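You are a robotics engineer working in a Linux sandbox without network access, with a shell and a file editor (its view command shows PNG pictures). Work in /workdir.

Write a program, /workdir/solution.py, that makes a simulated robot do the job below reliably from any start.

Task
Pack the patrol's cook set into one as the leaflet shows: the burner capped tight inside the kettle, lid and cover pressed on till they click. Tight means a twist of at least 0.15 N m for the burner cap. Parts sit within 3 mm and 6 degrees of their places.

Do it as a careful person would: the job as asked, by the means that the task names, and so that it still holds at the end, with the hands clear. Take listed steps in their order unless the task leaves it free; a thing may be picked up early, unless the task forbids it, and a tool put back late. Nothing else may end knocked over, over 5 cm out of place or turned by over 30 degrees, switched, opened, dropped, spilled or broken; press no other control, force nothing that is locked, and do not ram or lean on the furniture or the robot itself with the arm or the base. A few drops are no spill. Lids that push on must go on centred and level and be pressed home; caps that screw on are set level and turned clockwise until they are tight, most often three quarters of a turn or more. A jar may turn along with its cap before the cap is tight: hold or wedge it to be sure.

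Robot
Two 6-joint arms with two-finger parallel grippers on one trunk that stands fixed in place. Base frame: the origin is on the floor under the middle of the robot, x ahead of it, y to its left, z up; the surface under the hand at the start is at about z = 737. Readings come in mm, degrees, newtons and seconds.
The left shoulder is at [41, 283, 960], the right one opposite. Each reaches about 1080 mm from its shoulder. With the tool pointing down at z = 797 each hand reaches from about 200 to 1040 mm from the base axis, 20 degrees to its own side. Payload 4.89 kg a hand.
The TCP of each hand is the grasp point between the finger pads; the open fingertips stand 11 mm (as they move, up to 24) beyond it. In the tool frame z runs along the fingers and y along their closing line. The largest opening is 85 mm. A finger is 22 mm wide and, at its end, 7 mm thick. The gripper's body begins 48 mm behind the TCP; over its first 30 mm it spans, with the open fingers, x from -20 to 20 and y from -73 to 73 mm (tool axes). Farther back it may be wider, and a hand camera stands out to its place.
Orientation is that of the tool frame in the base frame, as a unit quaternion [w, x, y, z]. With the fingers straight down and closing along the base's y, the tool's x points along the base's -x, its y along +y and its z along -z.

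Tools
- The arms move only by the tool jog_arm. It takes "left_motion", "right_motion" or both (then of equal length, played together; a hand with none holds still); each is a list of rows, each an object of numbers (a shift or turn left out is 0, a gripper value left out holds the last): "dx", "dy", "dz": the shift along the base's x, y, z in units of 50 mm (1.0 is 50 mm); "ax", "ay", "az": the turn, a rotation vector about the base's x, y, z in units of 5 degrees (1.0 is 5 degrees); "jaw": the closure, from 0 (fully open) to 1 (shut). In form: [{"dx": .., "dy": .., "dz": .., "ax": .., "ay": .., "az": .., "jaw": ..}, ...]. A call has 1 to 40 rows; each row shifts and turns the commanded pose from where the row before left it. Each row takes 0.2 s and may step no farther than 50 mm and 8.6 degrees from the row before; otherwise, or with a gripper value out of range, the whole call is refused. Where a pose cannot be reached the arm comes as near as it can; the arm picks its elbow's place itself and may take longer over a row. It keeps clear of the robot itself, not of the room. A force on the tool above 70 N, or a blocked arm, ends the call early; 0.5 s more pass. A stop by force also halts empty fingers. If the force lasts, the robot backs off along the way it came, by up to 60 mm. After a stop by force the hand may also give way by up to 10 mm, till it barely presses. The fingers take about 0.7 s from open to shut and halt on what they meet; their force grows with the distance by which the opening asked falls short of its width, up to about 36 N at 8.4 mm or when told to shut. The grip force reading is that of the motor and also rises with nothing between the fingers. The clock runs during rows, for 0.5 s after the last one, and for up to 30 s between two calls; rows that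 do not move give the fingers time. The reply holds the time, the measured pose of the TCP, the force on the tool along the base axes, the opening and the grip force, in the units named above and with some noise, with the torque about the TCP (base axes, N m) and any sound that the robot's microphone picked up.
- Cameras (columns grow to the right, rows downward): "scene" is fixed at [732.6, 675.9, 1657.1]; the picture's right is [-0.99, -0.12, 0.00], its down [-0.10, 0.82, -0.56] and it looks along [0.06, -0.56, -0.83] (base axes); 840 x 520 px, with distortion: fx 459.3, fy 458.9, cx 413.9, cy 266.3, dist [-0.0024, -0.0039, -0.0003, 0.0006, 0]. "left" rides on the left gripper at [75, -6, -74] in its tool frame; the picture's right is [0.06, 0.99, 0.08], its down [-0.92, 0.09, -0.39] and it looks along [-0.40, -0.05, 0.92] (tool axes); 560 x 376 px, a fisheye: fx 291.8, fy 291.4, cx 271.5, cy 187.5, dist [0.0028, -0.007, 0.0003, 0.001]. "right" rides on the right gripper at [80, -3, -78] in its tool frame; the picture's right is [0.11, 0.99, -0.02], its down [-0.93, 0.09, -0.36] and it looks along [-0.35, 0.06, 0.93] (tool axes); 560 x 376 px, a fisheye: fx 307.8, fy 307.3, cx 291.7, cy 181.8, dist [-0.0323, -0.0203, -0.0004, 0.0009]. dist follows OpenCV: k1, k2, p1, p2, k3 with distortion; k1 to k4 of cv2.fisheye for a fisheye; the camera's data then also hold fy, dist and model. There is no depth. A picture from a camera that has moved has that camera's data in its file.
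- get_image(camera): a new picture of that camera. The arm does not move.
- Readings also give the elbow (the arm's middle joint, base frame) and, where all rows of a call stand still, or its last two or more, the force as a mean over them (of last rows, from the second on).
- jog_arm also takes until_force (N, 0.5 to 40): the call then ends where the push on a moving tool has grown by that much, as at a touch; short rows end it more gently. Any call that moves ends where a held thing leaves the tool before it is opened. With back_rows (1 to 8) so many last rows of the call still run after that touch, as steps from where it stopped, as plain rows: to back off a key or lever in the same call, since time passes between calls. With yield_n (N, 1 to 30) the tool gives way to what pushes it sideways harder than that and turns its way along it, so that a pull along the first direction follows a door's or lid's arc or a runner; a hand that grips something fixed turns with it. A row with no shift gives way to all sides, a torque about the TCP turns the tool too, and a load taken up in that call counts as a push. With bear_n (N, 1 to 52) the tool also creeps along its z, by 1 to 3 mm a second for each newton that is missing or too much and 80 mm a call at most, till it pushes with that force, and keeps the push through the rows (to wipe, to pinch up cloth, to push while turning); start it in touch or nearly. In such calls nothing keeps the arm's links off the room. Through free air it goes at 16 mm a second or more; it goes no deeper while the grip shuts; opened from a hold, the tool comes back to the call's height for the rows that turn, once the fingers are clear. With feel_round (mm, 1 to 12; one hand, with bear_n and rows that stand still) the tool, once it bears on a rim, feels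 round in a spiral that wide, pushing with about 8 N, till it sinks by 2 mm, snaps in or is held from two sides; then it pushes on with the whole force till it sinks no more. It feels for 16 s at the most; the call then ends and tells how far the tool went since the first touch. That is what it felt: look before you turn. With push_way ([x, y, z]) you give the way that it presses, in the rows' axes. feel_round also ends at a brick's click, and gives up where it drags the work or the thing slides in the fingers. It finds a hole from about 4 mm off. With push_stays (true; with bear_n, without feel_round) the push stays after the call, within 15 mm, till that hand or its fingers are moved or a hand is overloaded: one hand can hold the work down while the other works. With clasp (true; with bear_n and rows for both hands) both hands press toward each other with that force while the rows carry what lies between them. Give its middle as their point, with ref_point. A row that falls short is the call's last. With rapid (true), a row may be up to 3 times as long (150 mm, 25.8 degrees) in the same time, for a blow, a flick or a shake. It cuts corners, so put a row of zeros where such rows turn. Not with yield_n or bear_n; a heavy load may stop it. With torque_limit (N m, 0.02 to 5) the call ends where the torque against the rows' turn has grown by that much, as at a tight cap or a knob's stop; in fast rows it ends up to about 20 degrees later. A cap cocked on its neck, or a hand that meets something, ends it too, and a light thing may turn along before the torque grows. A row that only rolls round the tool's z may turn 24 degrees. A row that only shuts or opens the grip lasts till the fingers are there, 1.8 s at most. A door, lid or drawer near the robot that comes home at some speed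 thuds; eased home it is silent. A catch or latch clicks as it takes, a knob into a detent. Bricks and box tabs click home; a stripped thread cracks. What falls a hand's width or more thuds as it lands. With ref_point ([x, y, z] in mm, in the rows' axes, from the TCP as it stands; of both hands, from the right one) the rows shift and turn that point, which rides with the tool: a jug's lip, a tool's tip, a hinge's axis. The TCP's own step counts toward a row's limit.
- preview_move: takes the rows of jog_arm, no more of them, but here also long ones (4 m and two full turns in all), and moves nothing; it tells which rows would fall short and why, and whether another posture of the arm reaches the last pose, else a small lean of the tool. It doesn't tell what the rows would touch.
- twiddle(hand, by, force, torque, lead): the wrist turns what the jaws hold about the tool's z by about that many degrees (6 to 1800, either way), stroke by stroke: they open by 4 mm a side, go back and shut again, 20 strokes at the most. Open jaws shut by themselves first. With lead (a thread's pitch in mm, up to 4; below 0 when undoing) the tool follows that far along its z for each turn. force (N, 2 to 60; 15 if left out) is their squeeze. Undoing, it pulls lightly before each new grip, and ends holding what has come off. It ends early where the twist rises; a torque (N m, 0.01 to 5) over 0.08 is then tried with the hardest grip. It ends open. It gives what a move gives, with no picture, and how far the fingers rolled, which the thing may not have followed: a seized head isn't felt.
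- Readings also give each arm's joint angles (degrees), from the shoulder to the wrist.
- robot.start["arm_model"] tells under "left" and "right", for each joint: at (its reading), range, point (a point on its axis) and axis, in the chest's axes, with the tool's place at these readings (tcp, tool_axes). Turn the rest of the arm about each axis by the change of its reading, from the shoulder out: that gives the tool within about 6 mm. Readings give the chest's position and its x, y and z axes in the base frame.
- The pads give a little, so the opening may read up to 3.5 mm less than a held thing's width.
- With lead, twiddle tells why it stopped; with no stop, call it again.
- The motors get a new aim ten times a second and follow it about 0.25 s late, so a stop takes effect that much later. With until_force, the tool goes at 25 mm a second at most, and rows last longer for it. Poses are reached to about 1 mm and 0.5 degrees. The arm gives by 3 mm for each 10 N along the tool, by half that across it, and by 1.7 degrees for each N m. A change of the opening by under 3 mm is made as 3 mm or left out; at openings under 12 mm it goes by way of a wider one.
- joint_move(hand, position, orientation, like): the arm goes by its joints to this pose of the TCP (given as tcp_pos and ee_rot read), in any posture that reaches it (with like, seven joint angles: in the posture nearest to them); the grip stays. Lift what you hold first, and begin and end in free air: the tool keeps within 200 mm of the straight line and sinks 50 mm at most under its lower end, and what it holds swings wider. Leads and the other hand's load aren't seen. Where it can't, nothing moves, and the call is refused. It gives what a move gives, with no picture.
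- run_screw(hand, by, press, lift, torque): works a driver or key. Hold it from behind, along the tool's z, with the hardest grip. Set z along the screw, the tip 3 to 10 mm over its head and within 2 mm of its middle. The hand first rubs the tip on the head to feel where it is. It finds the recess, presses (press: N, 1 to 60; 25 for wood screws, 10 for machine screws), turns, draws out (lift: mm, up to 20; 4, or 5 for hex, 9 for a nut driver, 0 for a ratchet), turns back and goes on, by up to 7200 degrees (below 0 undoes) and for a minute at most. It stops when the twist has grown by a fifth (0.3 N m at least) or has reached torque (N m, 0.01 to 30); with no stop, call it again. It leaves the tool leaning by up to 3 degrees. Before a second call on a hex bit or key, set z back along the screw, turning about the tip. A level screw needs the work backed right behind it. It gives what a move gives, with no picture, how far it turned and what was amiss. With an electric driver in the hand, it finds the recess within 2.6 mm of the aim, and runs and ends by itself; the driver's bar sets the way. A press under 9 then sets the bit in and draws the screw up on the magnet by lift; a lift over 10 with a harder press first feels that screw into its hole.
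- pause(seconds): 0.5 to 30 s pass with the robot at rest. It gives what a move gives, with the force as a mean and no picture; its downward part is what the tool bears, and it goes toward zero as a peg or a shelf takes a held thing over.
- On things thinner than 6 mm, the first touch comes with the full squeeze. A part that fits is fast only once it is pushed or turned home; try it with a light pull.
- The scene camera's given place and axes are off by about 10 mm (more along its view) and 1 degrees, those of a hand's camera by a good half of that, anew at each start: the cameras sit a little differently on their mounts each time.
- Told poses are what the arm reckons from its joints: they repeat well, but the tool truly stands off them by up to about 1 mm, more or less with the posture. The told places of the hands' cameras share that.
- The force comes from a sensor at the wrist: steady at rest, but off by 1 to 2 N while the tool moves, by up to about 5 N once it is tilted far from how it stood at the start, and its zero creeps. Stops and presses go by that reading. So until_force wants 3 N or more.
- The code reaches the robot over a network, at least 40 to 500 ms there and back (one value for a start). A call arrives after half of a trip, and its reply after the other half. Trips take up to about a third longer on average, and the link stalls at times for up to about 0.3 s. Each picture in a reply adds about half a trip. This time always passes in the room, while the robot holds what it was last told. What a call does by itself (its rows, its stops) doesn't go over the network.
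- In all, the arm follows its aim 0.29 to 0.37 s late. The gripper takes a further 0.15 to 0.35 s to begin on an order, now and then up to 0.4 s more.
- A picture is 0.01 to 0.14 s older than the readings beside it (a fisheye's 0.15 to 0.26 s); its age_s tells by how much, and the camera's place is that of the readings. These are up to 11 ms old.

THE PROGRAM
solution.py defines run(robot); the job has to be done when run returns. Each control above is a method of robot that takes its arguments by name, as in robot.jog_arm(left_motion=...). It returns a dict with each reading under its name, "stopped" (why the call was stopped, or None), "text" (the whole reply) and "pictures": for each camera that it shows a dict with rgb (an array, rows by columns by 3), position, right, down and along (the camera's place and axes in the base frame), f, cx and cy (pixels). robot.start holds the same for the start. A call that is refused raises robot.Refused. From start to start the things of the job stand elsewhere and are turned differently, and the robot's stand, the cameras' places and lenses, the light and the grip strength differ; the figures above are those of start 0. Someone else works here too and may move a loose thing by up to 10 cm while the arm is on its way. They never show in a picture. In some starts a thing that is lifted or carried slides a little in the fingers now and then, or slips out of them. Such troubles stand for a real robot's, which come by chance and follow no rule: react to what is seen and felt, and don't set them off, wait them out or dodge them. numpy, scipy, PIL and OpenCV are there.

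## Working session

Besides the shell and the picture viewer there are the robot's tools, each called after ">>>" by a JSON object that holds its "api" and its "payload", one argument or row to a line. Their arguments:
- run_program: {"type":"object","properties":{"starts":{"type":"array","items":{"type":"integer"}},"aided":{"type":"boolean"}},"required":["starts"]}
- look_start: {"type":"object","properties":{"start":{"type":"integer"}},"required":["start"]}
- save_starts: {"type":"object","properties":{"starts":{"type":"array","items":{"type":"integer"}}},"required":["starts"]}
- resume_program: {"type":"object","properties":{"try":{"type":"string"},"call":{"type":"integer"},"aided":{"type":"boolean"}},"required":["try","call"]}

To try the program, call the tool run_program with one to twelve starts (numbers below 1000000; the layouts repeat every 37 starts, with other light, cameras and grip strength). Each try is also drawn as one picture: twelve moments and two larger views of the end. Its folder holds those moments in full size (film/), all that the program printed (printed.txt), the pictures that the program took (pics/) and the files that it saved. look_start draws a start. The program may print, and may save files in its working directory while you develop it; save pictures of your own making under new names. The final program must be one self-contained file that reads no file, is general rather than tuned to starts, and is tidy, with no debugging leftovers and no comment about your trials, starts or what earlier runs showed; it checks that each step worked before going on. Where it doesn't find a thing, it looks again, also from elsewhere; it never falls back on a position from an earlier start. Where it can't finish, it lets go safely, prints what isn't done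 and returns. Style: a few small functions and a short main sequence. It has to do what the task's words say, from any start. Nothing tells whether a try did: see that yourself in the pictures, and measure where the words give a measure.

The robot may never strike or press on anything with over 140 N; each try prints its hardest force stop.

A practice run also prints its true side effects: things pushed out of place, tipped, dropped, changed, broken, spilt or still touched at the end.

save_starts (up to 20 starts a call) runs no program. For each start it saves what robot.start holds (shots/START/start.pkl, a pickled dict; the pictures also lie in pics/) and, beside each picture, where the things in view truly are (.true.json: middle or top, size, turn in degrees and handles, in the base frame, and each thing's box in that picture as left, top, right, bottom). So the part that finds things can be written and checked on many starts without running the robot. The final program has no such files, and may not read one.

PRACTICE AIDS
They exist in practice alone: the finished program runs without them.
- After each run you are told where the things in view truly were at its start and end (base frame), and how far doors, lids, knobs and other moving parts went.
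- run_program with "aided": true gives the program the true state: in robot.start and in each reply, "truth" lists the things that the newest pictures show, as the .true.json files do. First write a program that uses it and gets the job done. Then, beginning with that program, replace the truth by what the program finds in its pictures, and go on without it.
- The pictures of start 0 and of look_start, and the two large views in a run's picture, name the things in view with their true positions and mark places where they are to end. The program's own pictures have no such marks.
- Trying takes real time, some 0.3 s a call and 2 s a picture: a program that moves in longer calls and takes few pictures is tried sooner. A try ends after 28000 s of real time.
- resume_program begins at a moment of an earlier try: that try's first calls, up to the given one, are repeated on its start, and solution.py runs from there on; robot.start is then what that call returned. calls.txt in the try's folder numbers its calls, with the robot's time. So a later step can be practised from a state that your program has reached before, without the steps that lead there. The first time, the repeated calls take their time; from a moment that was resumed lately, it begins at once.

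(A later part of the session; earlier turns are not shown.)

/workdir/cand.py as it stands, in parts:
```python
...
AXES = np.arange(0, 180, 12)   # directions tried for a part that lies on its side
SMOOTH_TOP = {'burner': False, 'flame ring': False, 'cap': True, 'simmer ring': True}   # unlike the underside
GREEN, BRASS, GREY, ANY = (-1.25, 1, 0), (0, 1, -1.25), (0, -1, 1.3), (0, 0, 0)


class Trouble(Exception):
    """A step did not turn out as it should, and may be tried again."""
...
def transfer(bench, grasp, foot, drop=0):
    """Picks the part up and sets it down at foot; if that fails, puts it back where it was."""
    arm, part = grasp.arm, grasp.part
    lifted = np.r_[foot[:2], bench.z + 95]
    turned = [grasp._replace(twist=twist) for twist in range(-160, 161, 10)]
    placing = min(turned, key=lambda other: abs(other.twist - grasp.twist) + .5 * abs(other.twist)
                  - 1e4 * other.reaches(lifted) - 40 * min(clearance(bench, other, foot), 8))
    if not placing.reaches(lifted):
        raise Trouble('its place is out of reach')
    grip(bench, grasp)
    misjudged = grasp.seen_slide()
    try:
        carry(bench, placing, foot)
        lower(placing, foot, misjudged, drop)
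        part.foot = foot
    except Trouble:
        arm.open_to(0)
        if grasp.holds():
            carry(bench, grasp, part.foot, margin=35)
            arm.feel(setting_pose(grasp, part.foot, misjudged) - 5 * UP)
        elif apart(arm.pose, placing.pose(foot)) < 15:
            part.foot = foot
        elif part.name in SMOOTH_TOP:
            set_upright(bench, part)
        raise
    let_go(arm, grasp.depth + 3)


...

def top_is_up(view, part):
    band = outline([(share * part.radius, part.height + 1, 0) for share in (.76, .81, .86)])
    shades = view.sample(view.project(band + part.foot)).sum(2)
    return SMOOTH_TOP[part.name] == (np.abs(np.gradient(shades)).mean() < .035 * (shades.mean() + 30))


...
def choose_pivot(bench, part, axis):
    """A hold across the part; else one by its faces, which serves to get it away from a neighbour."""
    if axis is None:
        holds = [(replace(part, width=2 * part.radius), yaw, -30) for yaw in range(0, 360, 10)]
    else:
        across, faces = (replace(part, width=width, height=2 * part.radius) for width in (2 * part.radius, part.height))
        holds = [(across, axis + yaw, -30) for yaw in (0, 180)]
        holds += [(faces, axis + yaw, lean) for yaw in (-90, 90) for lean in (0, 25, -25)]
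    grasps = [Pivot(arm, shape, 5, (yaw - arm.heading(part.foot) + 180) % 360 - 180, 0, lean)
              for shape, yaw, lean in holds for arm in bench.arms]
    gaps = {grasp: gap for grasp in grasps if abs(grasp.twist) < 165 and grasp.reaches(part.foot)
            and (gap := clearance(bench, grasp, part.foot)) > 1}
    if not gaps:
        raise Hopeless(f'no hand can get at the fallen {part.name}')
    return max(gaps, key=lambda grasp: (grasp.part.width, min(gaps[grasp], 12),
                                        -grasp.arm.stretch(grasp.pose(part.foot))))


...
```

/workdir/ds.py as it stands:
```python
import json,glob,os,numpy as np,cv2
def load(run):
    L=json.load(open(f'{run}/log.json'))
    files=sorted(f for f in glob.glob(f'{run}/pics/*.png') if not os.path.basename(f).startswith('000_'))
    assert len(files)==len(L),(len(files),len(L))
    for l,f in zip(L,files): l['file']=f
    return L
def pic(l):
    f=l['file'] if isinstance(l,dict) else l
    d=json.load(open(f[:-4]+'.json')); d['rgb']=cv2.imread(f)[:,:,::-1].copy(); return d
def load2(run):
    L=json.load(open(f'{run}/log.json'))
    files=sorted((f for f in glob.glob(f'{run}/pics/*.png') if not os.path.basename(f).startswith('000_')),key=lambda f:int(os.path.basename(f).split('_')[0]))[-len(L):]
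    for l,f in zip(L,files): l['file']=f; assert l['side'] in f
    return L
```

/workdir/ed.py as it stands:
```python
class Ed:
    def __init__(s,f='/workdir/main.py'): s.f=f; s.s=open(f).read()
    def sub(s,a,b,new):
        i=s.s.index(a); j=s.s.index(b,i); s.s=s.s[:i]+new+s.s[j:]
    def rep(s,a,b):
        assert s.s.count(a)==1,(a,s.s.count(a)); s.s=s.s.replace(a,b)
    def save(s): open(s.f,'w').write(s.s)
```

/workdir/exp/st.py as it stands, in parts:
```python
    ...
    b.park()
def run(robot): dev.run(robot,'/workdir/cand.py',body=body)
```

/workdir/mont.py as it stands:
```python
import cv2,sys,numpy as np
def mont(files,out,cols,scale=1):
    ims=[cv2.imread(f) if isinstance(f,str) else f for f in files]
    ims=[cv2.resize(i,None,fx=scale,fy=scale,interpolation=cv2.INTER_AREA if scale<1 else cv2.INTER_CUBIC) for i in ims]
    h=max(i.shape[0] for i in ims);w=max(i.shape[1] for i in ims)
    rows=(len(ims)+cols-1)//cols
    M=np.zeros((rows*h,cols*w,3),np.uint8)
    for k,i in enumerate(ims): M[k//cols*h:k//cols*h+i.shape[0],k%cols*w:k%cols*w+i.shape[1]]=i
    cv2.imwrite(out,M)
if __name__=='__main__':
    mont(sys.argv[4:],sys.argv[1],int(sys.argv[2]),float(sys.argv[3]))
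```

>>> {"api": "resume_program", "payload": {
  "try": "030_start149",
  "call": 222,
  "aided": true
}}

```text
start 149: the program ran to its end; ended at 1274 s after 321 calls; force stops 0; side effects: none; picture: runs/047_start149/film.png
truly, at the start (base frame, mm): cooker stand middle [825.0, -261.0, 761.0], turned 163.0 degrees; large billy middle [668.0, -42.0, 763.0], turned -96.0 degrees; medium billy middle [797.0, -441.0, 765.0], turned 174.0 degrees; small billy middle [573.0, -434.0, 767.0], turned -69.0 degrees; camp kettle middle [651.0, -672.0, 767.0], turned -1.0 degrees; spirit burner middle [607.0, 191.0, 749.0], turned 55.0 degrees; flame ring middle [655.0, -197.0, 746.0], turned 63.0 degrees; simmer ring middle [746.0, 135.0, 744.0], turned -59.0 degrees; burner cap middle [879.0, -138.0, 747.0], turned -121.0 degrees; camp kettle lid middle [926.0, 213.0, 748.0], turned 75.0 degrees; cooker cover middle [841.0, 2.0, 774.0], turned -109.0 degrees
truly, at the end (base frame, mm): cooker stand middle [579.0, -223.0, 761.0], turned 166.0 degrees; large billy middle [580.0, -223.0, 767.0], turned -110.0 degrees; medium billy middle [579.0, -223.0, 772.0], turned -169.0 degrees; small billy middle [579.0, -223.0, 778.0], turned -47.0 degrees; camp kettle middle [580.0, -223.0, 782.0], turned 40.0 degrees; spirit burner middle [713.0, -432.0, 749.0], turned 91.0 degrees; flame ring middle [535.0, -581.0, 746.0], turned 111.0 degrees; simmer ring middle [746.0, 135.0, 744.0], turned -59.0 degrees; burner cap middle [738.0, 77.0, 760.0], turned -124.0 degrees; camp kettle lid middle [926.0, 213.0, 748.0], turned 75.0 degrees; cooker cover middle [841.0, 2.0, 774.0], turned -109.0 degrees
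burner laid at [712.5 -20.  737.1] axis 37 gap 20
  -> burner upright at [ 713.  -431.   737.1] true [713.0, -432.0, 749.0] 0 calls 105 stand [579.0, -223.0, 761.0] cover [841.0, 2.0, 774.0] lid [926.0, 213.0, 748.0]
flame ring laid at [ 682.5 -485.   737.1] axis 48 gap 22
  -> flame ring upright at [ 535.  -581.   737.1] true [535.0, -581.0, 746.0] 0 calls 106 stand [579.0, -223.0, 761.0] cover [841.0, 2.0, 774.0] lid [926.0, 213.0, 748.0]
cap laid at [735.   77.5 737.1] axis 146 gap 9
  -> cap FAILED no hand can get at the fallen cap
END calls 319 pictures 106 time 1274 cpu 118
```

>>> {"api": "resume_program", "payload": {
  "try": "030_start133",
  "call": 221,
  "aided": true
}}

```text
start 133: the program ran to its end; ended at 1478 s after 425 calls; force stops 0; side effects: none; picture: runs/048_start133/film.png
truly, at the start (base frame, mm): cooker stand middle [823.0, 118.0, 769.0], turned 12.0 degrees; large billy middle [926.0, -139.0, 771.0], turned -69.0 degrees; medium billy middle [777.0, -297.0, 773.0], turned 124.0 degrees; small billy middle [717.0, -121.0, 775.0], turned 77.0 degrees; camp kettle middle [783.0, 349.0, 775.0], turned 165.0 degrees; spirit burner middle [550.0, 345.0, 757.0], turned 23.0 degrees; flame ring middle [499.0, 442.0, 754.0], turned 35.0 degrees; simmer ring middle [624.0, 376.0, 752.0], turned -68.0 degrees; burner cap middle [658.0, 63.0, 755.0], turned 166.0 degrees; camp kettle lid middle [686.0, 535.0, 756.0], turned -23.0 degrees; cooker cover middle [619.0, 218.0, 782.0], turned 104.0 degrees
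truly, at the end (base frame, mm): cooker stand middle [781.0, 48.0, 769.0], turned 12.0 degrees; large billy middle [781.0, 48.0, 775.0], turned -54.0 degrees; medium billy middle [781.0, 48.0, 781.0], turned 149.0 degrees; small billy middle [781.0, 48.0, 786.0], turned 87.0 degrees; camp kettle middle [781.0, 48.0, 790.0], turned 144.0 degrees; spirit burner middle [516.0, 619.0, 757.0], turned 62.0 degrees; flame ring middle [742.0, 376.0, 754.0], turned 14.0 degrees; simmer ring middle [588.0, 430.0, 752.0], turned -17.0 degrees; burner cap middle [608.0, 662.0, 755.0], turned -65.0 degrees; camp kettle lid middle [686.0, 535.0, 756.0], turned -23.0 degrees; cooker cover middle [619.0, 218.0, 782.0], turned 104.0 degrees
burner laid at [615.  475.  745.6] axis 128 gap 21
  -> burner upright at [516.  618.5 745.6] true [516.0, 619.0, 757.0] 0 calls 106 stand [781.0, 48.0, 769.0] cover [619.0, 218.0, 782.0] lid [686.0, 535.0, 756.0]
flame ring laid at [630.  467.5 745.6] axis 139 gap 21
  -> flame ring upright at [742.5 377.  745.6] true [742.0, 376.0, 754.0] 0 calls 100 stand [781.0, 48.0, 769.0] cover [619.0, 218.0, 782.0] lid [686.0, 535.0, 756.0]
cap laid at [562.5 392.5 745.6] axis 138 gap 11
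  -> cap upright at [607.5 661.5 745.6] true [608.0, 662.0, 755.0] 0 calls 106 stand [781.0, 48.0, 769.0] cover [619.0, 218.0, 782.0] lid [686.0, 535.0, 756.0]
simmer ring SETUP stopped in row 11 (left hand): the held thing left the tool; the commanded pose is now the measured one
  -> simmer ring upright at [588.5 431.  745.6] true [588.0, 430.0, 752.0] 0 calls 28 stand [781.0, 48.0, 769.0] cover [619.0, 218.0, 782.0] lid [686.0, 535.0, 756.0]
END calls 423 pictures 146 time 1478 cpu 154
```

>>> {"api": "resume_program", "payload": {
  "try": "027_start145",
  "call": 238,
  "aided": true
}}

```text
start 145: the program ran to its end; ended at 1567 s after 391 calls; force stops 0; side effects: none; picture: runs/049_start145/film.png
truly, at the start (base frame, mm): cooker stand middle [816.0, 153.0, 764.0], turned -87.0 degrees; large billy middle [952.0, -80.0, 766.0], turned -66.0 degrees; medium billy middle [809.0, -263.0, 768.0], turned 82.0 degrees; small billy middle [720.0, -87.0, 770.0], turned -67.0 degrees; camp kettle middle [627.0, 316.0, 770.0], turned 84.0 degrees; spirit burner middle [524.0, 523.0, 753.0], turned -66.0 degrees; flame ring middle [959.0, 252.0, 750.0], turned -76.0 degrees; simmer ring middle [544.0, 433.0, 748.0], turned -161.0 degrees; burner cap middle [636.0, 96.0, 751.0], turned -110.0 degrees; camp kettle lid middle [647.0, 606.0, 752.0], turned 180.0 degrees; cooker cover middle [810.0, 435.0, 777.0], turned -75.0 degrees
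truly, at the end (base frame, mm): cooker stand middle [772.0, 70.0, 764.0], turned -94.0 degrees; large billy middle [772.0, 70.0, 770.0], turned -53.0 degrees; medium billy middle [772.0, 71.0, 775.0], turned 105.0 degrees; small billy middle [771.0, 70.0, 781.0], turned -51.0 degrees; camp kettle middle [772.0, 70.0, 785.0], turned 64.0 degrees; spirit burner middle [645.0, 312.0, 753.0], turned 9.0 degrees; flame ring middle [712.0, 747.0, 750.0], turned 68.0 degrees; simmer ring middle [591.0, 463.0, 748.0], turned -169.0 degrees; burner cap middle [661.0, 223.0, 751.0], turned -138.0 degrees; camp kettle lid middle [647.0, 606.0, 752.0], turned 180.0 degrees; cooker cover middle [810.0, 435.0, 777.0], turned -75.0 degrees
burner laid at [720.   572.5  741.85] axis 130 gap 11
  -> burner upright at [644.5  311.5  741.85] true [645.0, 312.0, 753.0] 0 calls 64 stand [772.0, 70.0, 764.0] cover [810.0, 435.0, 777.0] lid [647.0, 606.0, 752.0]
flame ring laid at [705.   550.   741.85] axis 127 gap 18
  -> flame ring upright at [711.5  747.5  741.85] true [712.0, 747.0, 750.0] 0 calls 64 stand [772.0, 70.0, 764.0] cover [810.0, 435.0, 777.0] lid [647.0, 606.0, 752.0]
cap laid at [705.   287.5  741.85] axis 48 gap 19
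  -> cap upright at [661.   223.5  741.85] true [661.0, 223.0, 751.0] 0 calls 106 stand [772.0, 70.0, 764.0] cover [810.0, 435.0, 777.0] lid [647.0, 606.0, 752.0]
  -> simmer ring upright at [591.   463.5  741.85] true [591.0, 463.0, 748.0] 0 calls 70 stand [772.0, 70.0, 764.0] cover [810.0, 435.0, 777.0] lid [647.0, 606.0, 752.0]
END calls 389 pictures 133 time 1567 cpu 146
```

>>> {"api": "resume_program", "payload": {
  "try": "027_start147",
  "call": 211,
  "aided": true
}}

```text
start 147: the program ran to its end; ended at 1402 s after 378 calls; force stops 0; side effects: none; picture: runs/050_start147/film.png
truly, at the start (base frame, mm): cooker stand middle [875.0, -165.0, 769.0], turned 152.0 degrees; large billy middle [663.0, -351.0, 771.0], turned -97.0 degrees; medium billy middle [825.0, -540.0, 773.0], turned -24.0 degrees; small billy middle [831.0, -368.0, 775.0], turned 46.0 degrees; camp kettle middle [722.0, 20.0, 775.0], turned -97.0 degrees; spirit burner middle [744.0, 203.0, 758.0], turned 87.0 degrees; flame ring middle [836.0, 26.0, 754.0], turned -19.0 degrees; simmer ring middle [865.0, 123.0, 752.0], turned -167.0 degrees; burner cap middle [662.0, -161.0, 755.0], turned -174.0 degrees; camp kettle lid middle [826.0, 297.0, 756.0], turned -118.0 degrees; cooker cover middle [997.0, 76.0, 782.0], turned -106.0 degrees
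truly, at the end (base frame, mm): cooker stand middle [705.0, -155.0, 769.0], turned 155.0 degrees; large billy middle [706.0, -154.0, 775.0], turned -80.0 degrees; medium billy middle [706.0, -154.0, 780.0], turned 6.0 degrees; small billy middle [706.0, -154.0, 786.0], turned 63.0 degrees; camp kettle middle [706.0, -155.0, 789.0], turned -106.0 degrees; spirit burner middle [765.0, 114.0, 758.0], turned 74.0 degrees; flame ring middle [682.0, -644.0, 754.0], turned 153.0 degrees; simmer ring middle [865.0, 123.0, 752.0], turned -167.0 degrees; burner cap middle [847.0, 424.0, 755.0], turned -72.0 degrees; camp kettle lid middle [826.0, 297.0, 756.0], turned -118.0 degrees; cooker cover middle [997.0, 76.0, 782.0], turned -106.0 degrees
burner laid at [757.5   10.   746.15] axis 122 gap 33
  -> burner upright at [764.5  113.5  746.15] true [765.0, 114.0, 758.0] 0 calls 106 stand [705.0, -155.0, 769.0] cover [997.0, 76.0, 782.0] lid [826.0, 297.0, 756.0]
flame ring laid at [ 757.5  -260.    746.15] axis 95 gap 22
943s #193 flame ring: it was not seen after its fall; trying again
  -> flame ring upright at [ 682.5  -643.5   746.15] true [682.0, -644.0, 754.0] 0 calls 95 stand [705.0, -155.0, 769.0] cover [997.0, 76.0, 782.0] lid [826.0, 297.0, 756.0]
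cap laid at [817.5  212.5  746.15] axis 122 gap 16
  -> cap upright at [847.5  423.5  746.15] true [847.0, 424.0, 755.0] 0 calls 65 stand [705.0, -155.0, 769.0] cover [997.0, 76.0, 782.0] lid [826.0, 297.0, 756.0]
simmer ring SETUP there is no room to turn the simmer ring over
  -> simmer ring upright at [865.   123.5  746.15] true [865.0, 123.0, 752.0] 0 calls 28 stand [705.0, -155.0, 769.0] cover [997.0, 76.0, 782.0] lid [826.0, 297.0, 756.0]
END calls 376 pictures 133 time 1402 cpu 131
```

```bash
cd /workdir && cp exp/main_v6.py solution.py
```

```text
(no output)
```

```bash
cd /workdir && python3 - <<'E'
from ed import Ed
e=Ed('/workdir/cand.py')
e.rep('''SMOOTH_TOP = {'burner': False, 'flame ring': False, 'cap': True, 'simmer ring': True}   # unlike the underside
GREEN, BRASS, GREY, ANY = (-1.25, 1, 0), (0, 1, -1.25), (0, -1, 1.3), (0, 0, 0)
''','''GREEN, BRASS, GREY, ANY = (-1.25, 1, 0), (0, 1, -1.25), (0, -1, 1.3), (0, 0, 0)
# The small parts have one smooth face and one patterned face, which tell which way up they are.
SMOOTH_TOP = {'burner': False, 'flame ring': False, 'cap': True, 'simmer ring': True}
''')
e.rep('''    if axis is None:
        holds = [(replace(part, width=2 * part.radius), yaw, -30) for yaw in range(0, 360, 10)]
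    else:
        across, faces = (replace(part, width=width, height=2 * part.radius) for width in (2 * part.radius, part.height))
''','''    diameter = 2 * part.radius
    if axis is None:
        holds = [(replace(part, width=diameter), yaw, -30) for yaw in range(0, 360, 10)]
    else:
        across, faces = (replace(part, width=width, height=diameter) for width in (diameter, part.height))
''')
e.rep('''def top_is_up(view, part):
''','''def top_is_up(view, part):
    """Tells the part's faces apart by how smooth a band inside its rim looks."""
''')
e.rep('"""Picks the part up and sets it down at foot; if that fails, puts it back where it was."""','"""Picks the part up and sets it down at foot; if that fails, leaves it ready for another try."""')
e.save()
E
cp cand.py main.py; cp cand.py exp/main_v8.py; cp main.py solution.py; diff exp/main_v6.py main.py | grep '^[<>]' | cut -c1-140; wc -l main.py; awk 'length>119' main.py; python3 -m pyflakes main.py 2>&1 | head
```

```text
> AXES = np.arange(0, 180, 12)   # directions tried for a part that lies on its side
> # The small parts have one smooth face and one patterned face, which tell which way up they are.
> SMOOTH_TOP = {'burner': False, 'flame ring': False, 'cap': True, 'simmer ring': True}
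> def mean_edges(views, grid, z):
>     """The edges that the views agree on in a level plane, as complex numbers of twice their angle."""
>     _, edges, covered = zip(*(view.from_above(grid, z) for view in views))
>     return sum((edge ** 2).sum(2) for edge in edges) / np.minimum(sum(covered) + 1, len(views))
> 
> 
> def match_lying(views, part, grid):
>     """Like match, for each of the AXES: a part on its side shows two pairs of straight edges."""
>     span, pairs = np.arange(-40, 41, grid[1, 0, 0] - grid[0, 0, 0]), []
>     sizes = part.height / 2, part.radius
>     for (across, along), height, yaws in ((sizes, 1.6, AXES), (sizes[::-1], 1.1, AXES + 90)):
>         turns = np.exp(-1j * np.radians(yaws))[:, None, None]
>         offsets = (span[:, None] + 1j * span) * turns
>         weights = np.exp(-(abs(offsets.real) - across) ** 2 / 3) * (abs(offsets.imag) < .8 * along)
>         lines = (mean_edges(views, grid, part.foot[2] + height * part.radius) * turns ** 2).real
>         pairs.append(fftconvolve(lines, weights / weights.sum((1, 2), keepdims=True), 'same', axes=(1, 2)))
>     return np.sqrt(np.maximum(pairs, 0).prod(0))
> 
> 
>     def nearest_arm(self, part):
>         return min(self.arms, key=lambda arm: apart(arm.base, part.foot))
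> 
<         _, edges, covered = zip(*(view.from_above(self.GRID, self.z) for view in views))
<         lines = sum((edge ** 2).sum(2) for edge in edges) / (sum(covered) + 1)
>         lines = mean_edges(views, self.GRID, self.z)
>     def inside(self, points):
>         """How far each point lies inside what is surely table."""
>         return -np.min([(points @ area[:, :2].T + area[:, 2]).max(-1) for area in self.areas], 0)
> 
<         return points[np.min([(points @ area[:, :2].T + area[:, 2]).max(1) for area in self.areas], 0) < 2 - radius]
>         return points[self.inside(points) > radius - 2]
<     def look_round(self):
<         """Finds the loose parts anew, and the stand by the innermost billy that it holds."""
<         loose = [part for part in self.parts.values() if part not in self.stack]
>     def look_round(self, but=None, first_yaw=0):
>         """Finds the loose parts anew, and the stand by the innermost billy in it; returns the views."""
>         loose = [part for part in self.parts.values() if part not in (*self.stack, but)]
<         for yaw in (0, 40):
>         for yaw in (first_yaw, 40):
<                 return self.note(self.stack[0], pot.foot[:2])
>                 self.note(self.stack[0], pot.foot[:2])
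>                 return views
<                 self.confirm(min(self.arms, key=lambda each: apart(each.base, part.foot)), part)
>                 self.confirm(self.nearest_arm(part), part)
<                 (62, 20, 72), (95, 38, 30)]
>                 (62, 20, 72), (95, 38, 30), (150, 42, 30), (200, 42, 30), (260, 60, 40)]
<     """Picks the part up and sets it down at foot; if that fails, puts it back where it was."""
>     """Picks the part up and sets it down at foot; if that fails, leaves it ready for another try."""
>         elif part.name in SMOOTH_TOP:
>             set_upright(bench, part)
<     """Lifts a packed part a hair and sets it down shifted."""
>     """Lifts a packed part just clear and sets it down shifted."""
>     rise = .7 if grasp.part.wall else 3
<     grasp.arm.settle(grasp.pose(grasp.part.foot + np.r_[shift, .7]))
>     for change in ([0, 0, rise], [*shift, rise], [*shift, .7]):
>         grasp.arm.settle(grasp.pose(grasp.part.foot + change))
> 
> 
> # ---------------------------------------------------------------- small parts that have fallen
> 
> class Pivot(Grasp):
>     """A hold on the part's very middle, about which the hand can swing."""
> 
>     def pose(self, foot):
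>         turn = [self.arm.heading(foot) + self.twist, self.lean, 0]
>         pad = attitude(turn).apply([0, 0, fingertip(self.part.width) - self.depth])
>         return np.r_[foot + [0, 0, self.part.height / 2] - pad, turn]
> 
>     def swing(self, foot, start, end):
>         self.arm.move(*[self._replace(lean=lean).pose(foot) for lean in np.linspace(start, end, 7)])
> 
> 
> def find_fallen(bench, views, part, grid):
>     """Notes where the part is; returns the direction of its axis if it lies on its side, else None."""
>     rim = replace(part, rings=[(.98 * part.radius, part.height, 0)])
>     toppled = [*match_lying(views, part, grid), .75 * match(views, rim, grid)] * (bench.inside(grid) > -5)
>     scores = [*toppled, match(views, part, grid)] * (bench.room(grid, but=[part]).min(-1) > 5)
>     if scores.max() < SEEN:
>         raise Trouble('it was not seen after its fall')
>     kind, row, column = np.unravel_index(scores.argmax(), scores.shape)
>     bench.note(part, grid[row, column])
>     return AXES[kind] if kind < len(AXES) else None
> 
> 
> def top_is_up(view, part):
>     """Tells the part's faces apart by how smooth a band inside its rim looks."""
>     band = outline([(share * part.radius, part.height + 1, 0) for share in (.76, .81, .86)])
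>     shades = view.sample(view.project(band + part.foot)).sum(2)
>     return SMOOTH_TOP[part.name] == (np.abs(np.gradient(shades)).mean() < .035 * (shades.mean() + 30))
> 
> 
> def turning_place(bench, grasp, part):
>     """The roomiest place to turn the part, and the hold there: leaning sideways keeps the wrist high."""
>     def leeway(place):
>         spot, turning = place
>         if not (turning.reaches(spot) and 480 < apart(spot, grasp.arm.base) < 850):
>             return 0
>         wrist = spot[:2] + 220 * unit(turning.pose(spot)[3])
>         return min(bench.room(spot, but=[part]).min() - 60, bench.inside(spot[:2]) - 60, bench.inside(wrist) + 20,
>                    *(clearance(bench, turning._replace(lean=lean), spot) for lean in (-30, 60)))
> 
>     best = max(((np.r_[spot, bench.z], grasp._replace(twist=twist, lean=60))
>                 for spot in bench.spots(70)[::3] for twist in (-95, 95)), key=leeway)
>     if leeway(best) < 6:
>         raise Hopeless(f'there is no room to turn the {part.name} over')
>     return best
> 
> 
> def choose_pivot(bench, part, axis):
>     """A hold across the part; else one by its faces, which serves to get it away from a neighbour."""
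>     diameter = 2 * part.radius
>     if axis is None:
>         holds = [(replace(part, width=diameter), yaw, -30) for yaw in range(0, 360, 10)]
>     else:
>         across, faces = (replace(part, width=width, height=diameter) for width in (diameter, part.height))
>         holds = [(across, axis + yaw, -30) for yaw in (0, 180)]
>         holds += [(faces, axis + yaw, lean) for yaw in (-90, 90) for lean in (0, 25, -25)]
>     grasps = [Pivot(arm, shape, 5, (yaw - arm.heading(part.foot) + 180) % 360 - 180, 0, lean)
>               for shape, yaw, lean in holds for arm in bench.arms]
>     gaps = {grasp: gap for grasp in grasps if abs(grasp.twist) < 165 and grasp.reaches(part.foot)
>             and (gap := clearance(bench, grasp, part.foot)) > 1}
>     if not gaps:
>         raise Hopeless(f'no hand can get at the fallen {part.name}')
>     return max(gaps, key=lambda grasp: (grasp.part.width, min(gaps[grasp], 12),
>                                         -grasp.arm.stretch(grasp.pose(part.foot))))
> 
> 
> def tip_over(bench, part, axis):
>     """Gives the part a quarter turn, or two if it stands on its head."""
>     grasp = choose_pivot(bench, part, axis)
>     arm, (spot, turning) = grasp.arm, turning_place(bench, grasp, part)
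>     bench.go(arm, grasp.pose(part.foot) + 40 * UP, gap=grasp.part.width + 16)
>     arm.feel(grasp.pose(part.foot))
>     for _ in range(2 if axis is None else 1):
>         arm.open_to(0)
>         if not grasp.holds():
>             raise Trouble('the fingers did not close on it')
>         carry(bench, turning._replace(lean=0), spot, margin=25)
>         turning.swing(spot + [0, 0, 29], 0, 60)
>         arm.feel(turning.pose(spot - [0, 0, 25]), slowly=1)
>         arm.open_to(grasp.part.width + 10)
>         turning.swing(turning.foot() + [0, 0, 1], 60, -30)
> 
> 
> def set_upright(bench, part):
>     """Finds a part that has fallen, and tips it over till it stands as it should."""
>     def step(twist):
>         find_fallen(bench, bench.look_round(but=part, first_yaw=twist / 2), part, bench.GRID)
>         view = bench.close_view(bench.nearest_arm(part), part)
>         axis = find_fallen(bench, [view], part, grid_between(part.foot - 50, part.foot + 50, 1.))
>         if axis is None and top_is_up(view, part):
>             return True
>         tip_over(bench, part, axis)
> 
>     part.foot[2] = bench.z
>     persist(bench, part, step)
1083 main.py
            return np.histogram(before, span // 5, (0, span), weights=(lines * np.exp(-2j * np.radians(angle))).real)[0]
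python3.13: No module named pyflakes
```

>>> {"api": "run_program", "payload": {
  "starts": [167,178,179,180,181,182,183,184,185,186,187,188]
}}

```text
start 167: the program ran to its end; ended at 972 s after 490 calls; force stops 0; side effects: none; picture: runs/051_start167/film.png
truly, at the start (base frame, mm): cooker stand middle [734.0, 3.0, 763.0], turned -79.0 degrees; large billy middle [814.0, -194.0, 765.0], turned -104.0 degrees; medium billy middle [764.0, -451.0, 767.0], turned 137.0 degrees; small billy middle [616.0, -281.0, 769.0], turned 75.0 degrees; camp kettle middle [599.0, 221.0, 769.0], turned 98.0 degrees; spirit burner middle [566.0, 15.0, 751.0], turned 94.0 degrees; flame ring middle [515.0, 377.0, 747.0], turned 92.0 degrees; simmer ring middle [586.0, 435.0, 745.0], turned -78.0 degrees; burner cap middle [576.0, 336.0, 748.0], turned -84.0 degrees; camp kettle lid middle [712.0, 411.0, 750.0], turned 19.0 degrees; cooker cover middle [792.0, 209.0, 776.0], turned -89.0 degrees
truly, at the end (base frame, mm): cooker stand middle [734.0, 3.0, 763.0], turned -79.0 degrees; large billy middle [734.0, 3.0, 768.0], turned -78.0 degrees; cooker cover middle [734.0, 3.0, 819.0], turned -106.0 degrees
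large billy: stopped in row 10 (right hand): the held thing left the tool; the commanded pose is now the measured one; trying again
large billy: the large billy was not where it had been; trying again

start 178: the program ran to its end; ended at 1137 s after 539 calls; force stops 0; side effects: none; picture: runs/051_start178/film.png
truly, at the start (base frame, mm): cooker stand middle [805.0, -104.0, 761.0], turned -99.0 degrees; large billy middle [895.0, 75.0, 763.0], turned 159.0 degrees; medium billy middle [761.0, -289.0, 765.0], turned 2.0 degrees; small billy middle [583.0, -305.0, 767.0], turned -103.0 degrees; camp kettle middle [690.0, -492.0, 767.0], turned 82.0 degrees; spirit burner middle [771.0, 397.0, 750.0], turned 56.0 degrees; flame ring middle [924.0, 209.0, 746.0], turned -129.0 degrees; simmer ring middle [643.0, -126.0, 744.0], turned -119.0 degrees; burner cap middle [694.0, 15.0, 747.0], turned 174.0 degrees; camp kettle lid middle [904.0, 314.0, 748.0], turned -8.0 degrees; cooker cover middle [698.0, 143.0, 775.0], turned -109.0 degrees
truly, at the end (base frame, mm): cooker stand middle [714.0, 1.0, 761.0], turned -89.0 degrees; large billy middle [715.0, 1.0, 767.0], turned 151.0 degrees; cooker cover middle [714.0, 1.0, 817.0], turned -127.0 degrees
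stand: the cover was not where it had been; trying again

start 179: the program ran to its end; ended at 1065 s after 518 calls; force stops 0; side effects: none; picture: runs/051_start179/film.png
truly, at the start (base frame, mm): cooker stand middle [802.0, 46.0, 767.0], turned -94.0 degrees; large billy middle [676.0, -391.0, 769.0], turned -78.0 degrees; medium billy middle [822.0, -156.0, 771.0], turned 156.0 degrees; small billy middle [610.0, -154.0, 773.0], turned -170.0 degrees; camp kettle middle [590.0, 247.0, 773.0], turned 20.0 degrees; spirit burner middle [557.0, 397.0, 756.0], turned -69.0 degrees; flame ring middle [668.0, 576.0, 752.0], turned -101.0 degrees; simmer ring middle [539.0, 32.0, 751.0], turned -19.0 degrees; burner cap middle [683.0, 15.0, 754.0], turned 35.0 degrees; camp kettle lid middle [810.0, 393.0, 755.0], turned 93.0 degrees; cooker cover middle [755.0, 252.0, 780.0], turned -71.0 degrees
truly, at the end (base frame, mm): cooker stand middle [802.0, 18.0, 767.0], turned -96.0 degrees; large billy middle [802.0, 19.0, 773.0], turned -47.0 degrees; cooker cover middle [802.0, 18.0, 821.0], turned -87.0 degrees
small billy: the small billy was not where it had been; trying again

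start 180: the program ran to its end; ended at 974 s after 480 calls; force stops 0; side effects: none; picture: runs/051_start180/film.png
truly, at the start (base frame, mm): cooker stand middle [822.0, 63.0, 758.0], turned -177.0 degrees; large billy middle [807.0, -417.0, 760.0], turned -95.0 degrees; medium billy middle [786.0, -190.0, 761.0], turned -172.0 degrees; small billy middle [591.0, -170.0, 763.0], turned -67.0 degrees; camp kettle middle [588.0, 178.0, 763.0], turned 73.0 degrees; spirit burner middle [555.0, -2.0, 746.0], turned 78.0 degrees; flame ring middle [633.0, -1.0, 742.0], turned -19.0 degrees; simmer ring middle [617.0, 482.0, 740.0], turned 51.0 degrees; burner cap middle [608.0, 304.0, 743.0], turned 21.0 degrees; camp kettle lid middle [743.0, 444.0, 744.0], turned -104.0 degrees; cooker cover middle [776.0, 273.0, 771.0], turned -84.0 degrees
truly, at the end (base frame, mm): cooker stand middle [772.0, 4.0, 758.0], turned 177.0 degrees; large billy middle [772.0, 3.0, 763.0], turned -63.0 degrees; cooker cover middle [772.0, 4.0, 814.0], turned -105.0 degrees

start 181: the program ran to its end; ended at 1325 s after 581 calls; force stops 0; side effects: none; picture: runs/051_start181/film.png
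truly, at the start (base frame, mm): cooker stand middle [824.0, -61.0, 772.0], turned -115.0 degrees; large billy middle [624.0, -481.0, 774.0], turned -106.0 degrees; medium billy middle [714.0, 143.0, 776.0], turned -27.0 degrees; small billy middle [670.0, -279.0, 778.0], turned 10.0 degrees; camp kettle middle [862.0, -327.0, 778.0], turned 30.0 degrees; spirit burner middle [634.0, -34.0, 761.0], turned 133.0 degrees; flame ring middle [657.0, -101.0, 757.0], turned -140.0 degrees; simmer ring middle [695.0, 370.0, 755.0], turned 167.0 degrees; burner cap middle [729.0, 283.0, 758.0], turned -15.0 degrees; camp kettle lid middle [841.0, 361.0, 760.0], turned -33.0 degrees; cooker cover middle [883.0, 119.0, 785.0], turned -83.0 degrees
truly, at the end (base frame, mm): cooker stand middle [773.0, -44.0, 772.0], turned -112.0 degrees; large billy middle [772.0, -45.0, 778.0], turned -69.0 degrees; cooker cover middle [773.0, -44.0, 825.0], turned -97.0 degrees
small billy: the cover was not where it had been; trying again

start 182: the program ran to its end; ended at 1009 s after 508 calls; force stops 0; side effects: none; picture: runs/051_start182/film.png
truly, at the start (base frame, mm): cooker stand middle [816.0, 153.0, 764.0], turned -87.0 degrees; large billy middle [952.0, -80.0, 766.0], turned -66.0 degrees; medium billy middle [809.0, -263.0, 768.0], turned 82.0 degrees; small billy middle [720.0, -87.0, 770.0], turned -67.0 degrees; camp kettle middle [626.0, 316.0, 770.0], turned 84.0 degrees; spirit burner middle [524.0, 523.0, 753.0], turned -66.0 degrees; flame ring middle [959.0, 252.0, 750.0], turned -76.0 degrees; simmer ring middle [544.0, 433.0, 748.0], turned -161.0 degrees; burner cap middle [636.0, 96.0, 751.0], turned -110.0 degrees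; camp kettle lid middle [647.0, 606.0, 752.0], turned 180.0 degrees; cooker cover middle [810.0, 435.0, 777.0], turned -75.0 degrees
truly, at the end (base frame, mm): cooker stand middle [769.0, 73.0, 764.0], turned -93.0 degrees; large billy middle [770.0, 73.0, 770.0], turned -53.0 degrees; cooker cover middle [769.0, 73.0, 818.0], turned -103.0 degrees

start 183: the program ran to its end; ended at 1233 s after 582 calls; force stops 0; side effects: none; picture: runs/051_start183/film.png
truly, at the start (base frame, mm): cooker stand middle [867.0, 30.0, 759.0], turned -91.0 degrees; large billy middle [770.0, -137.0, 761.0], turned -76.0 degrees; medium billy middle [946.0, -127.0, 762.0], turned -45.0 degrees; small billy middle [891.0, -361.0, 764.0], turned -79.0 degrees; camp kettle middle [881.0, 274.0, 764.0], turned 58.0 degrees; spirit burner middle [763.0, 494.0, 747.0], turned 137.0 degrees; flame ring middle [706.0, 36.0, 744.0], turned -118.0 degrees; simmer ring middle [723.0, -29.0, 742.0], turned 51.0 degrees; burner cap middle [624.0, 374.0, 745.0], turned 141.0 degrees; camp kettle lid middle [890.0, 419.0, 746.0], turned -132.0 degrees; cooker cover middle [698.0, 244.0, 772.0], turned -75.0 degrees
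truly, at the end (base frame, mm): cooker stand middle [697.0, 159.0, 759.0], turned -86.0 degrees; large billy middle [697.0, 159.0, 764.0], turned -55.0 degrees; cooker cover middle [697.0, 159.0, 813.0], turned -77.0 degrees
stand: the cover was not where it had been; trying again

start 184: the program ran to its end; ended at 1125 s after 534 calls; force stops 0; side effects: none; picture: runs/051_start184/film.png
truly, at the start (base frame, mm): cooker stand middle [875.0, -165.0, 769.0], turned 152.0 degrees; large billy middle [663.0, -351.0, 771.0], turned -97.0 degrees; medium billy middle [825.0, -540.0, 773.0], turned -24.0 degrees; small billy middle [831.0, -368.0, 775.0], turned 46.0 degrees; camp kettle middle [722.0, 20.0, 775.0], turned -97.0 degrees; spirit burner middle [744.0, 203.0, 758.0], turned 87.0 degrees; flame ring middle [836.0, 26.0, 754.0], turned -19.0 degrees; simmer ring middle [865.0, 123.0, 752.0], turned -167.0 degrees; burner cap middle [662.0, -161.0, 755.0], turned -174.0 degrees; camp kettle lid middle [826.0, 297.0, 756.0], turned -118.0 degrees; cooker cover middle [997.0, 76.0, 782.0], turned -106.0 degrees
truly, at the end (base frame, mm): cooker stand middle [705.0, -155.0, 769.0], turned 155.0 degrees; large billy middle [705.0, -155.0, 775.0], turned -81.0 degrees; cooker cover middle [705.0, -155.0, 822.0], turned -127.0 degrees

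start 185: the program ran to its end; ended at 877 s after 438 calls; force stops 0; side effects: none; picture: runs/051_start185/film.png
truly, at the start (base frame, mm): cooker stand middle [830.0, -123.0, 762.0], turned 174.0 degrees; large billy middle [593.0, -305.0, 764.0], turned -10.0 degrees; medium billy middle [785.0, -321.0, 766.0], turned 9.0 degrees; small billy middle [608.0, -480.0, 768.0], turned -108.0 degrees; camp kettle middle [685.0, 145.0, 768.0], turned 54.0 degrees; spirit burner middle [810.0, 271.0, 750.0], turned 155.0 degrees; flame ring middle [607.0, 44.0, 746.0], turned 73.0 degrees; simmer ring middle [651.0, 293.0, 744.0], turned -120.0 degrees; burner cap middle [634.0, -87.0, 747.0], turned 114.0 degrees; camp kettle lid middle [864.0, 445.0, 749.0], turned -135.0 degrees; cooker cover middle [897.0, 126.0, 775.0], turned -99.0 degrees
truly, at the end (base frame, mm): cooker stand middle [756.0, -20.0, 762.0], turned -177.0 degrees; large billy middle [757.0, -21.0, 768.0], turned 13.0 degrees; cooker cover middle [756.0, -20.0, 818.0], turned -111.0 degrees

start 186: the program ran to its end; ended at 1206 s after 559 calls; force stops 0; side effects: none; picture: runs/051_start186/film.png
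truly, at the start (base frame, mm): cooker stand middle [825.0, -261.0, 761.0], turned 163.0 degrees; large billy middle [668.0, -42.0, 763.0], turned -96.0 degrees; medium billy middle [797.0, -441.0, 765.0], turned 174.0 degrees; small billy middle [573.0, -434.0, 767.0], turned -69.0 degrees; camp kettle middle [651.0, -672.0, 767.0], turned -1.0 degrees; spirit burner middle [607.0, 191.0, 749.0], turned 55.0 degrees; flame ring middle [655.0, -197.0, 746.0], turned 63.0 degrees; simmer ring middle [746.0, 135.0, 744.0], turned -59.0 degrees; burner cap middle [879.0, -138.0, 747.0], turned -121.0 degrees; camp kettle lid middle [926.0, 213.0, 748.0], turned 75.0 degrees; cooker cover middle [841.0, 2.0, 774.0], turned -109.0 degrees
truly, at the end (base frame, mm): cooker stand middle [577.0, -215.0, 761.0], turned 167.0 degrees; large billy middle [577.0, -215.0, 767.0], turned -109.0 degrees; cooker cover middle [577.0, -215.0, 816.0], turned -130.0 degrees

start 187: the program ran to its end; ended at 1055 s after 538 calls; force stops 0; side effects: none; picture: runs/051_start187/film.png
truly, at the start (base frame, mm): cooker stand middle [780.0, -187.0, 759.0], turned -113.0 degrees; large billy middle [749.0, -401.0, 761.0], turned -92.0 degrees; medium billy middle [573.0, -368.0, 763.0], turned 66.0 degrees; small billy middle [612.0, 16.0, 765.0], turned -91.0 degrees; camp kettle middle [661.0, -565.0, 765.0], turned -12.0 degrees; spirit burner middle [648.0, -255.0, 748.0], turned 151.0 degrees; flame ring middle [1002.0, 139.0, 744.0], turned -132.0 degrees; simmer ring middle [559.0, -230.0, 743.0], turned 158.0 degrees; burner cap middle [610.0, 175.0, 746.0], turned -37.0 degrees; camp kettle lid middle [733.0, 226.0, 747.0], turned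 -100.0 degrees; cooker cover middle [782.0, 39.0, 772.0], turned -88.0 degrees
truly, at the end (base frame, mm): cooker stand middle [704.0, -140.0, 759.0], turned -108.0 degrees; large billy middle [704.0, -139.0, 765.0], turned -77.0 degrees; cooker cover middle [704.0, -140.0, 814.0], turned -102.0 degrees
large billy: it has moved; trying again
large billy: the large billy was not where it had been; trying again

start 188: the program ran to its end; ended at 1057 s after 506 calls; force stops 0; side effects: none; picture: runs/051_start188/film.png
truly, at the start (base frame, mm): cooker stand middle [790.0, 67.0, 770.0], turned 9.0 degrees; large billy middle [890.0, -166.0, 772.0], turned 96.0 degrees; medium billy middle [808.0, -398.0, 774.0], turned -14.0 degrees; small billy middle [623.0, -188.0, 776.0], turned 127.0 degrees; camp kettle middle [563.0, 193.0, 776.0], turned -83.0 degrees; spirit burner middle [584.0, 326.0, 759.0], turned -135.0 degrees; flame ring middle [618.0, 84.0, 755.0], turned 66.0 degrees; simmer ring middle [551.0, 525.0, 753.0], turned -75.0 degrees; burner cap middle [620.0, -42.0, 756.0], turned -10.0 degrees; camp kettle lid middle [684.0, 548.0, 757.0], turned 39.0 degrees; cooker cover middle [734.0, 332.0, 784.0], turned -86.0 degrees
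truly, at the end (base frame, mm): cooker stand middle [750.0, 17.0, 771.0], turned 5.0 degrees; large billy middle [751.0, 17.0, 776.0], turned 110.0 degrees; cooker cover middle [750.0, 17.0, 826.0], turned -110.0 degrees
```

```bash
cd /workdir && cmp main.py solution.py && echo same && ls && python3 audit.py 051
```

```text
same
__pycache__
audit.py
cal0.pkl
cal1.pkl
cand.py
dev.py
ds.py
ed.py
exp
geo.pkl
hist.py
main.py
mont.py
pics
runs
sh.sh
shots
solution.py
start0
summ.py
t_area.py
t_burn.py
t_cap.py
t_col.py
t_crop.py
t_det.py
t_fall.py
t_find.py
t_geo.py
t_geo2.py
t_geo3.py
t_glance.py
t_hand.py
t_leaf.py
t_leaf2.py
t_lie.py
t_loc.py
t_mc.py
t_mid.py
t_moved.py
t_noise.py
t_plan.py
t_reach.py
t_room.py
t_scr.py
t_slide.py
t_slip.py
t_stack.py
t_stand.py
t_top.py
t_turn.py
t_wall.py
t_when.py
tab.py
tab2.py
tr.sh
truth.py
v
vis0.py
vis1.py
which.py
051_start167 scale 1.009 cover-stand z should be 55.5 | large 0.2 small 0.7 lid 0.8 | simmer 0.2 (abs 1.0) cap 0.5 (abs 0.9) flame 0.6
051_start178 scale 1.001 cover-stand z should be 55.0 | large 0.8 small 1.2 lid 0.1 | simmer 0.2 (abs 0.3) cap 0.0 (abs 0.1) flame 0.9
051_start179 scale 0.966 cover-stand z should be 53.2 | large 1.4 small 0.2 lid 0.3 | simmer 0.5 (abs 0.6) cap 1.2 (abs 1.6) flame 1.7
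051_start180 scale 1.028 cover-stand z should be 56.5 | large 0.5 small 0.6 lid 0.4 | simmer 0.3 (abs 0.5) cap 0.4 (abs 0.3) flame 0.7
051_start181 scale 0.961 cover-stand z should be 52.8 | large 1.7 small 1.0 lid 0.6 | simmer 0.9 (abs 0.8) cap 0.4 (abs 0.6) flame 0.9
051_start182 scale 0.962 cover-stand z should be 52.9 | large 0.8 small 0.8 lid 0.6 | simmer 0.8 (abs 0.9) cap 1.1 (abs 1.3) flame 1.1
051_start183 scale 0.977 cover-stand z should be 53.8 | large 0.3 small 0.6 lid 0.4 | simmer 0.2 (abs 0.4) cap 1.5 (abs 1.3) flame 1.2
051_start184 scale 0.965 cover-stand z should be 53.1 | large 0.9 small 0.9 lid 0.6 | simmer 1.1 (abs 0.9) cap 1.1 (abs 1.2) flame 0.9
051_start185 scale 1.013 cover-stand z should be 55.7 | large 1.3 small 0.7 lid 0.4 | simmer 0.3 (abs 0.2) cap 0.6 (abs 0.2) flame 0.8
051_start186 scale 0.994 cover-stand z should be 54.6 | large 0.6 small 0.5 lid 1.1 | simmer 0.5 (abs 0.9) cap 1.2 (abs 0.5) flame 0.8
051_start187 scale 0.979 cover-stand z should be 53.8 | large 0.6 small 0.9 lid 0.6 | simmer 0.2 (abs 0.6) cap 0.6 (abs 0.5) flame 0.9
051_start188 scale 1.007 cover-stand z should be 55.4 | large 0.6 small 1.0 lid 0.8 | simmer 0.9 (abs 0.5) cap 0.5 (abs 0.3) flame 1.1
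```

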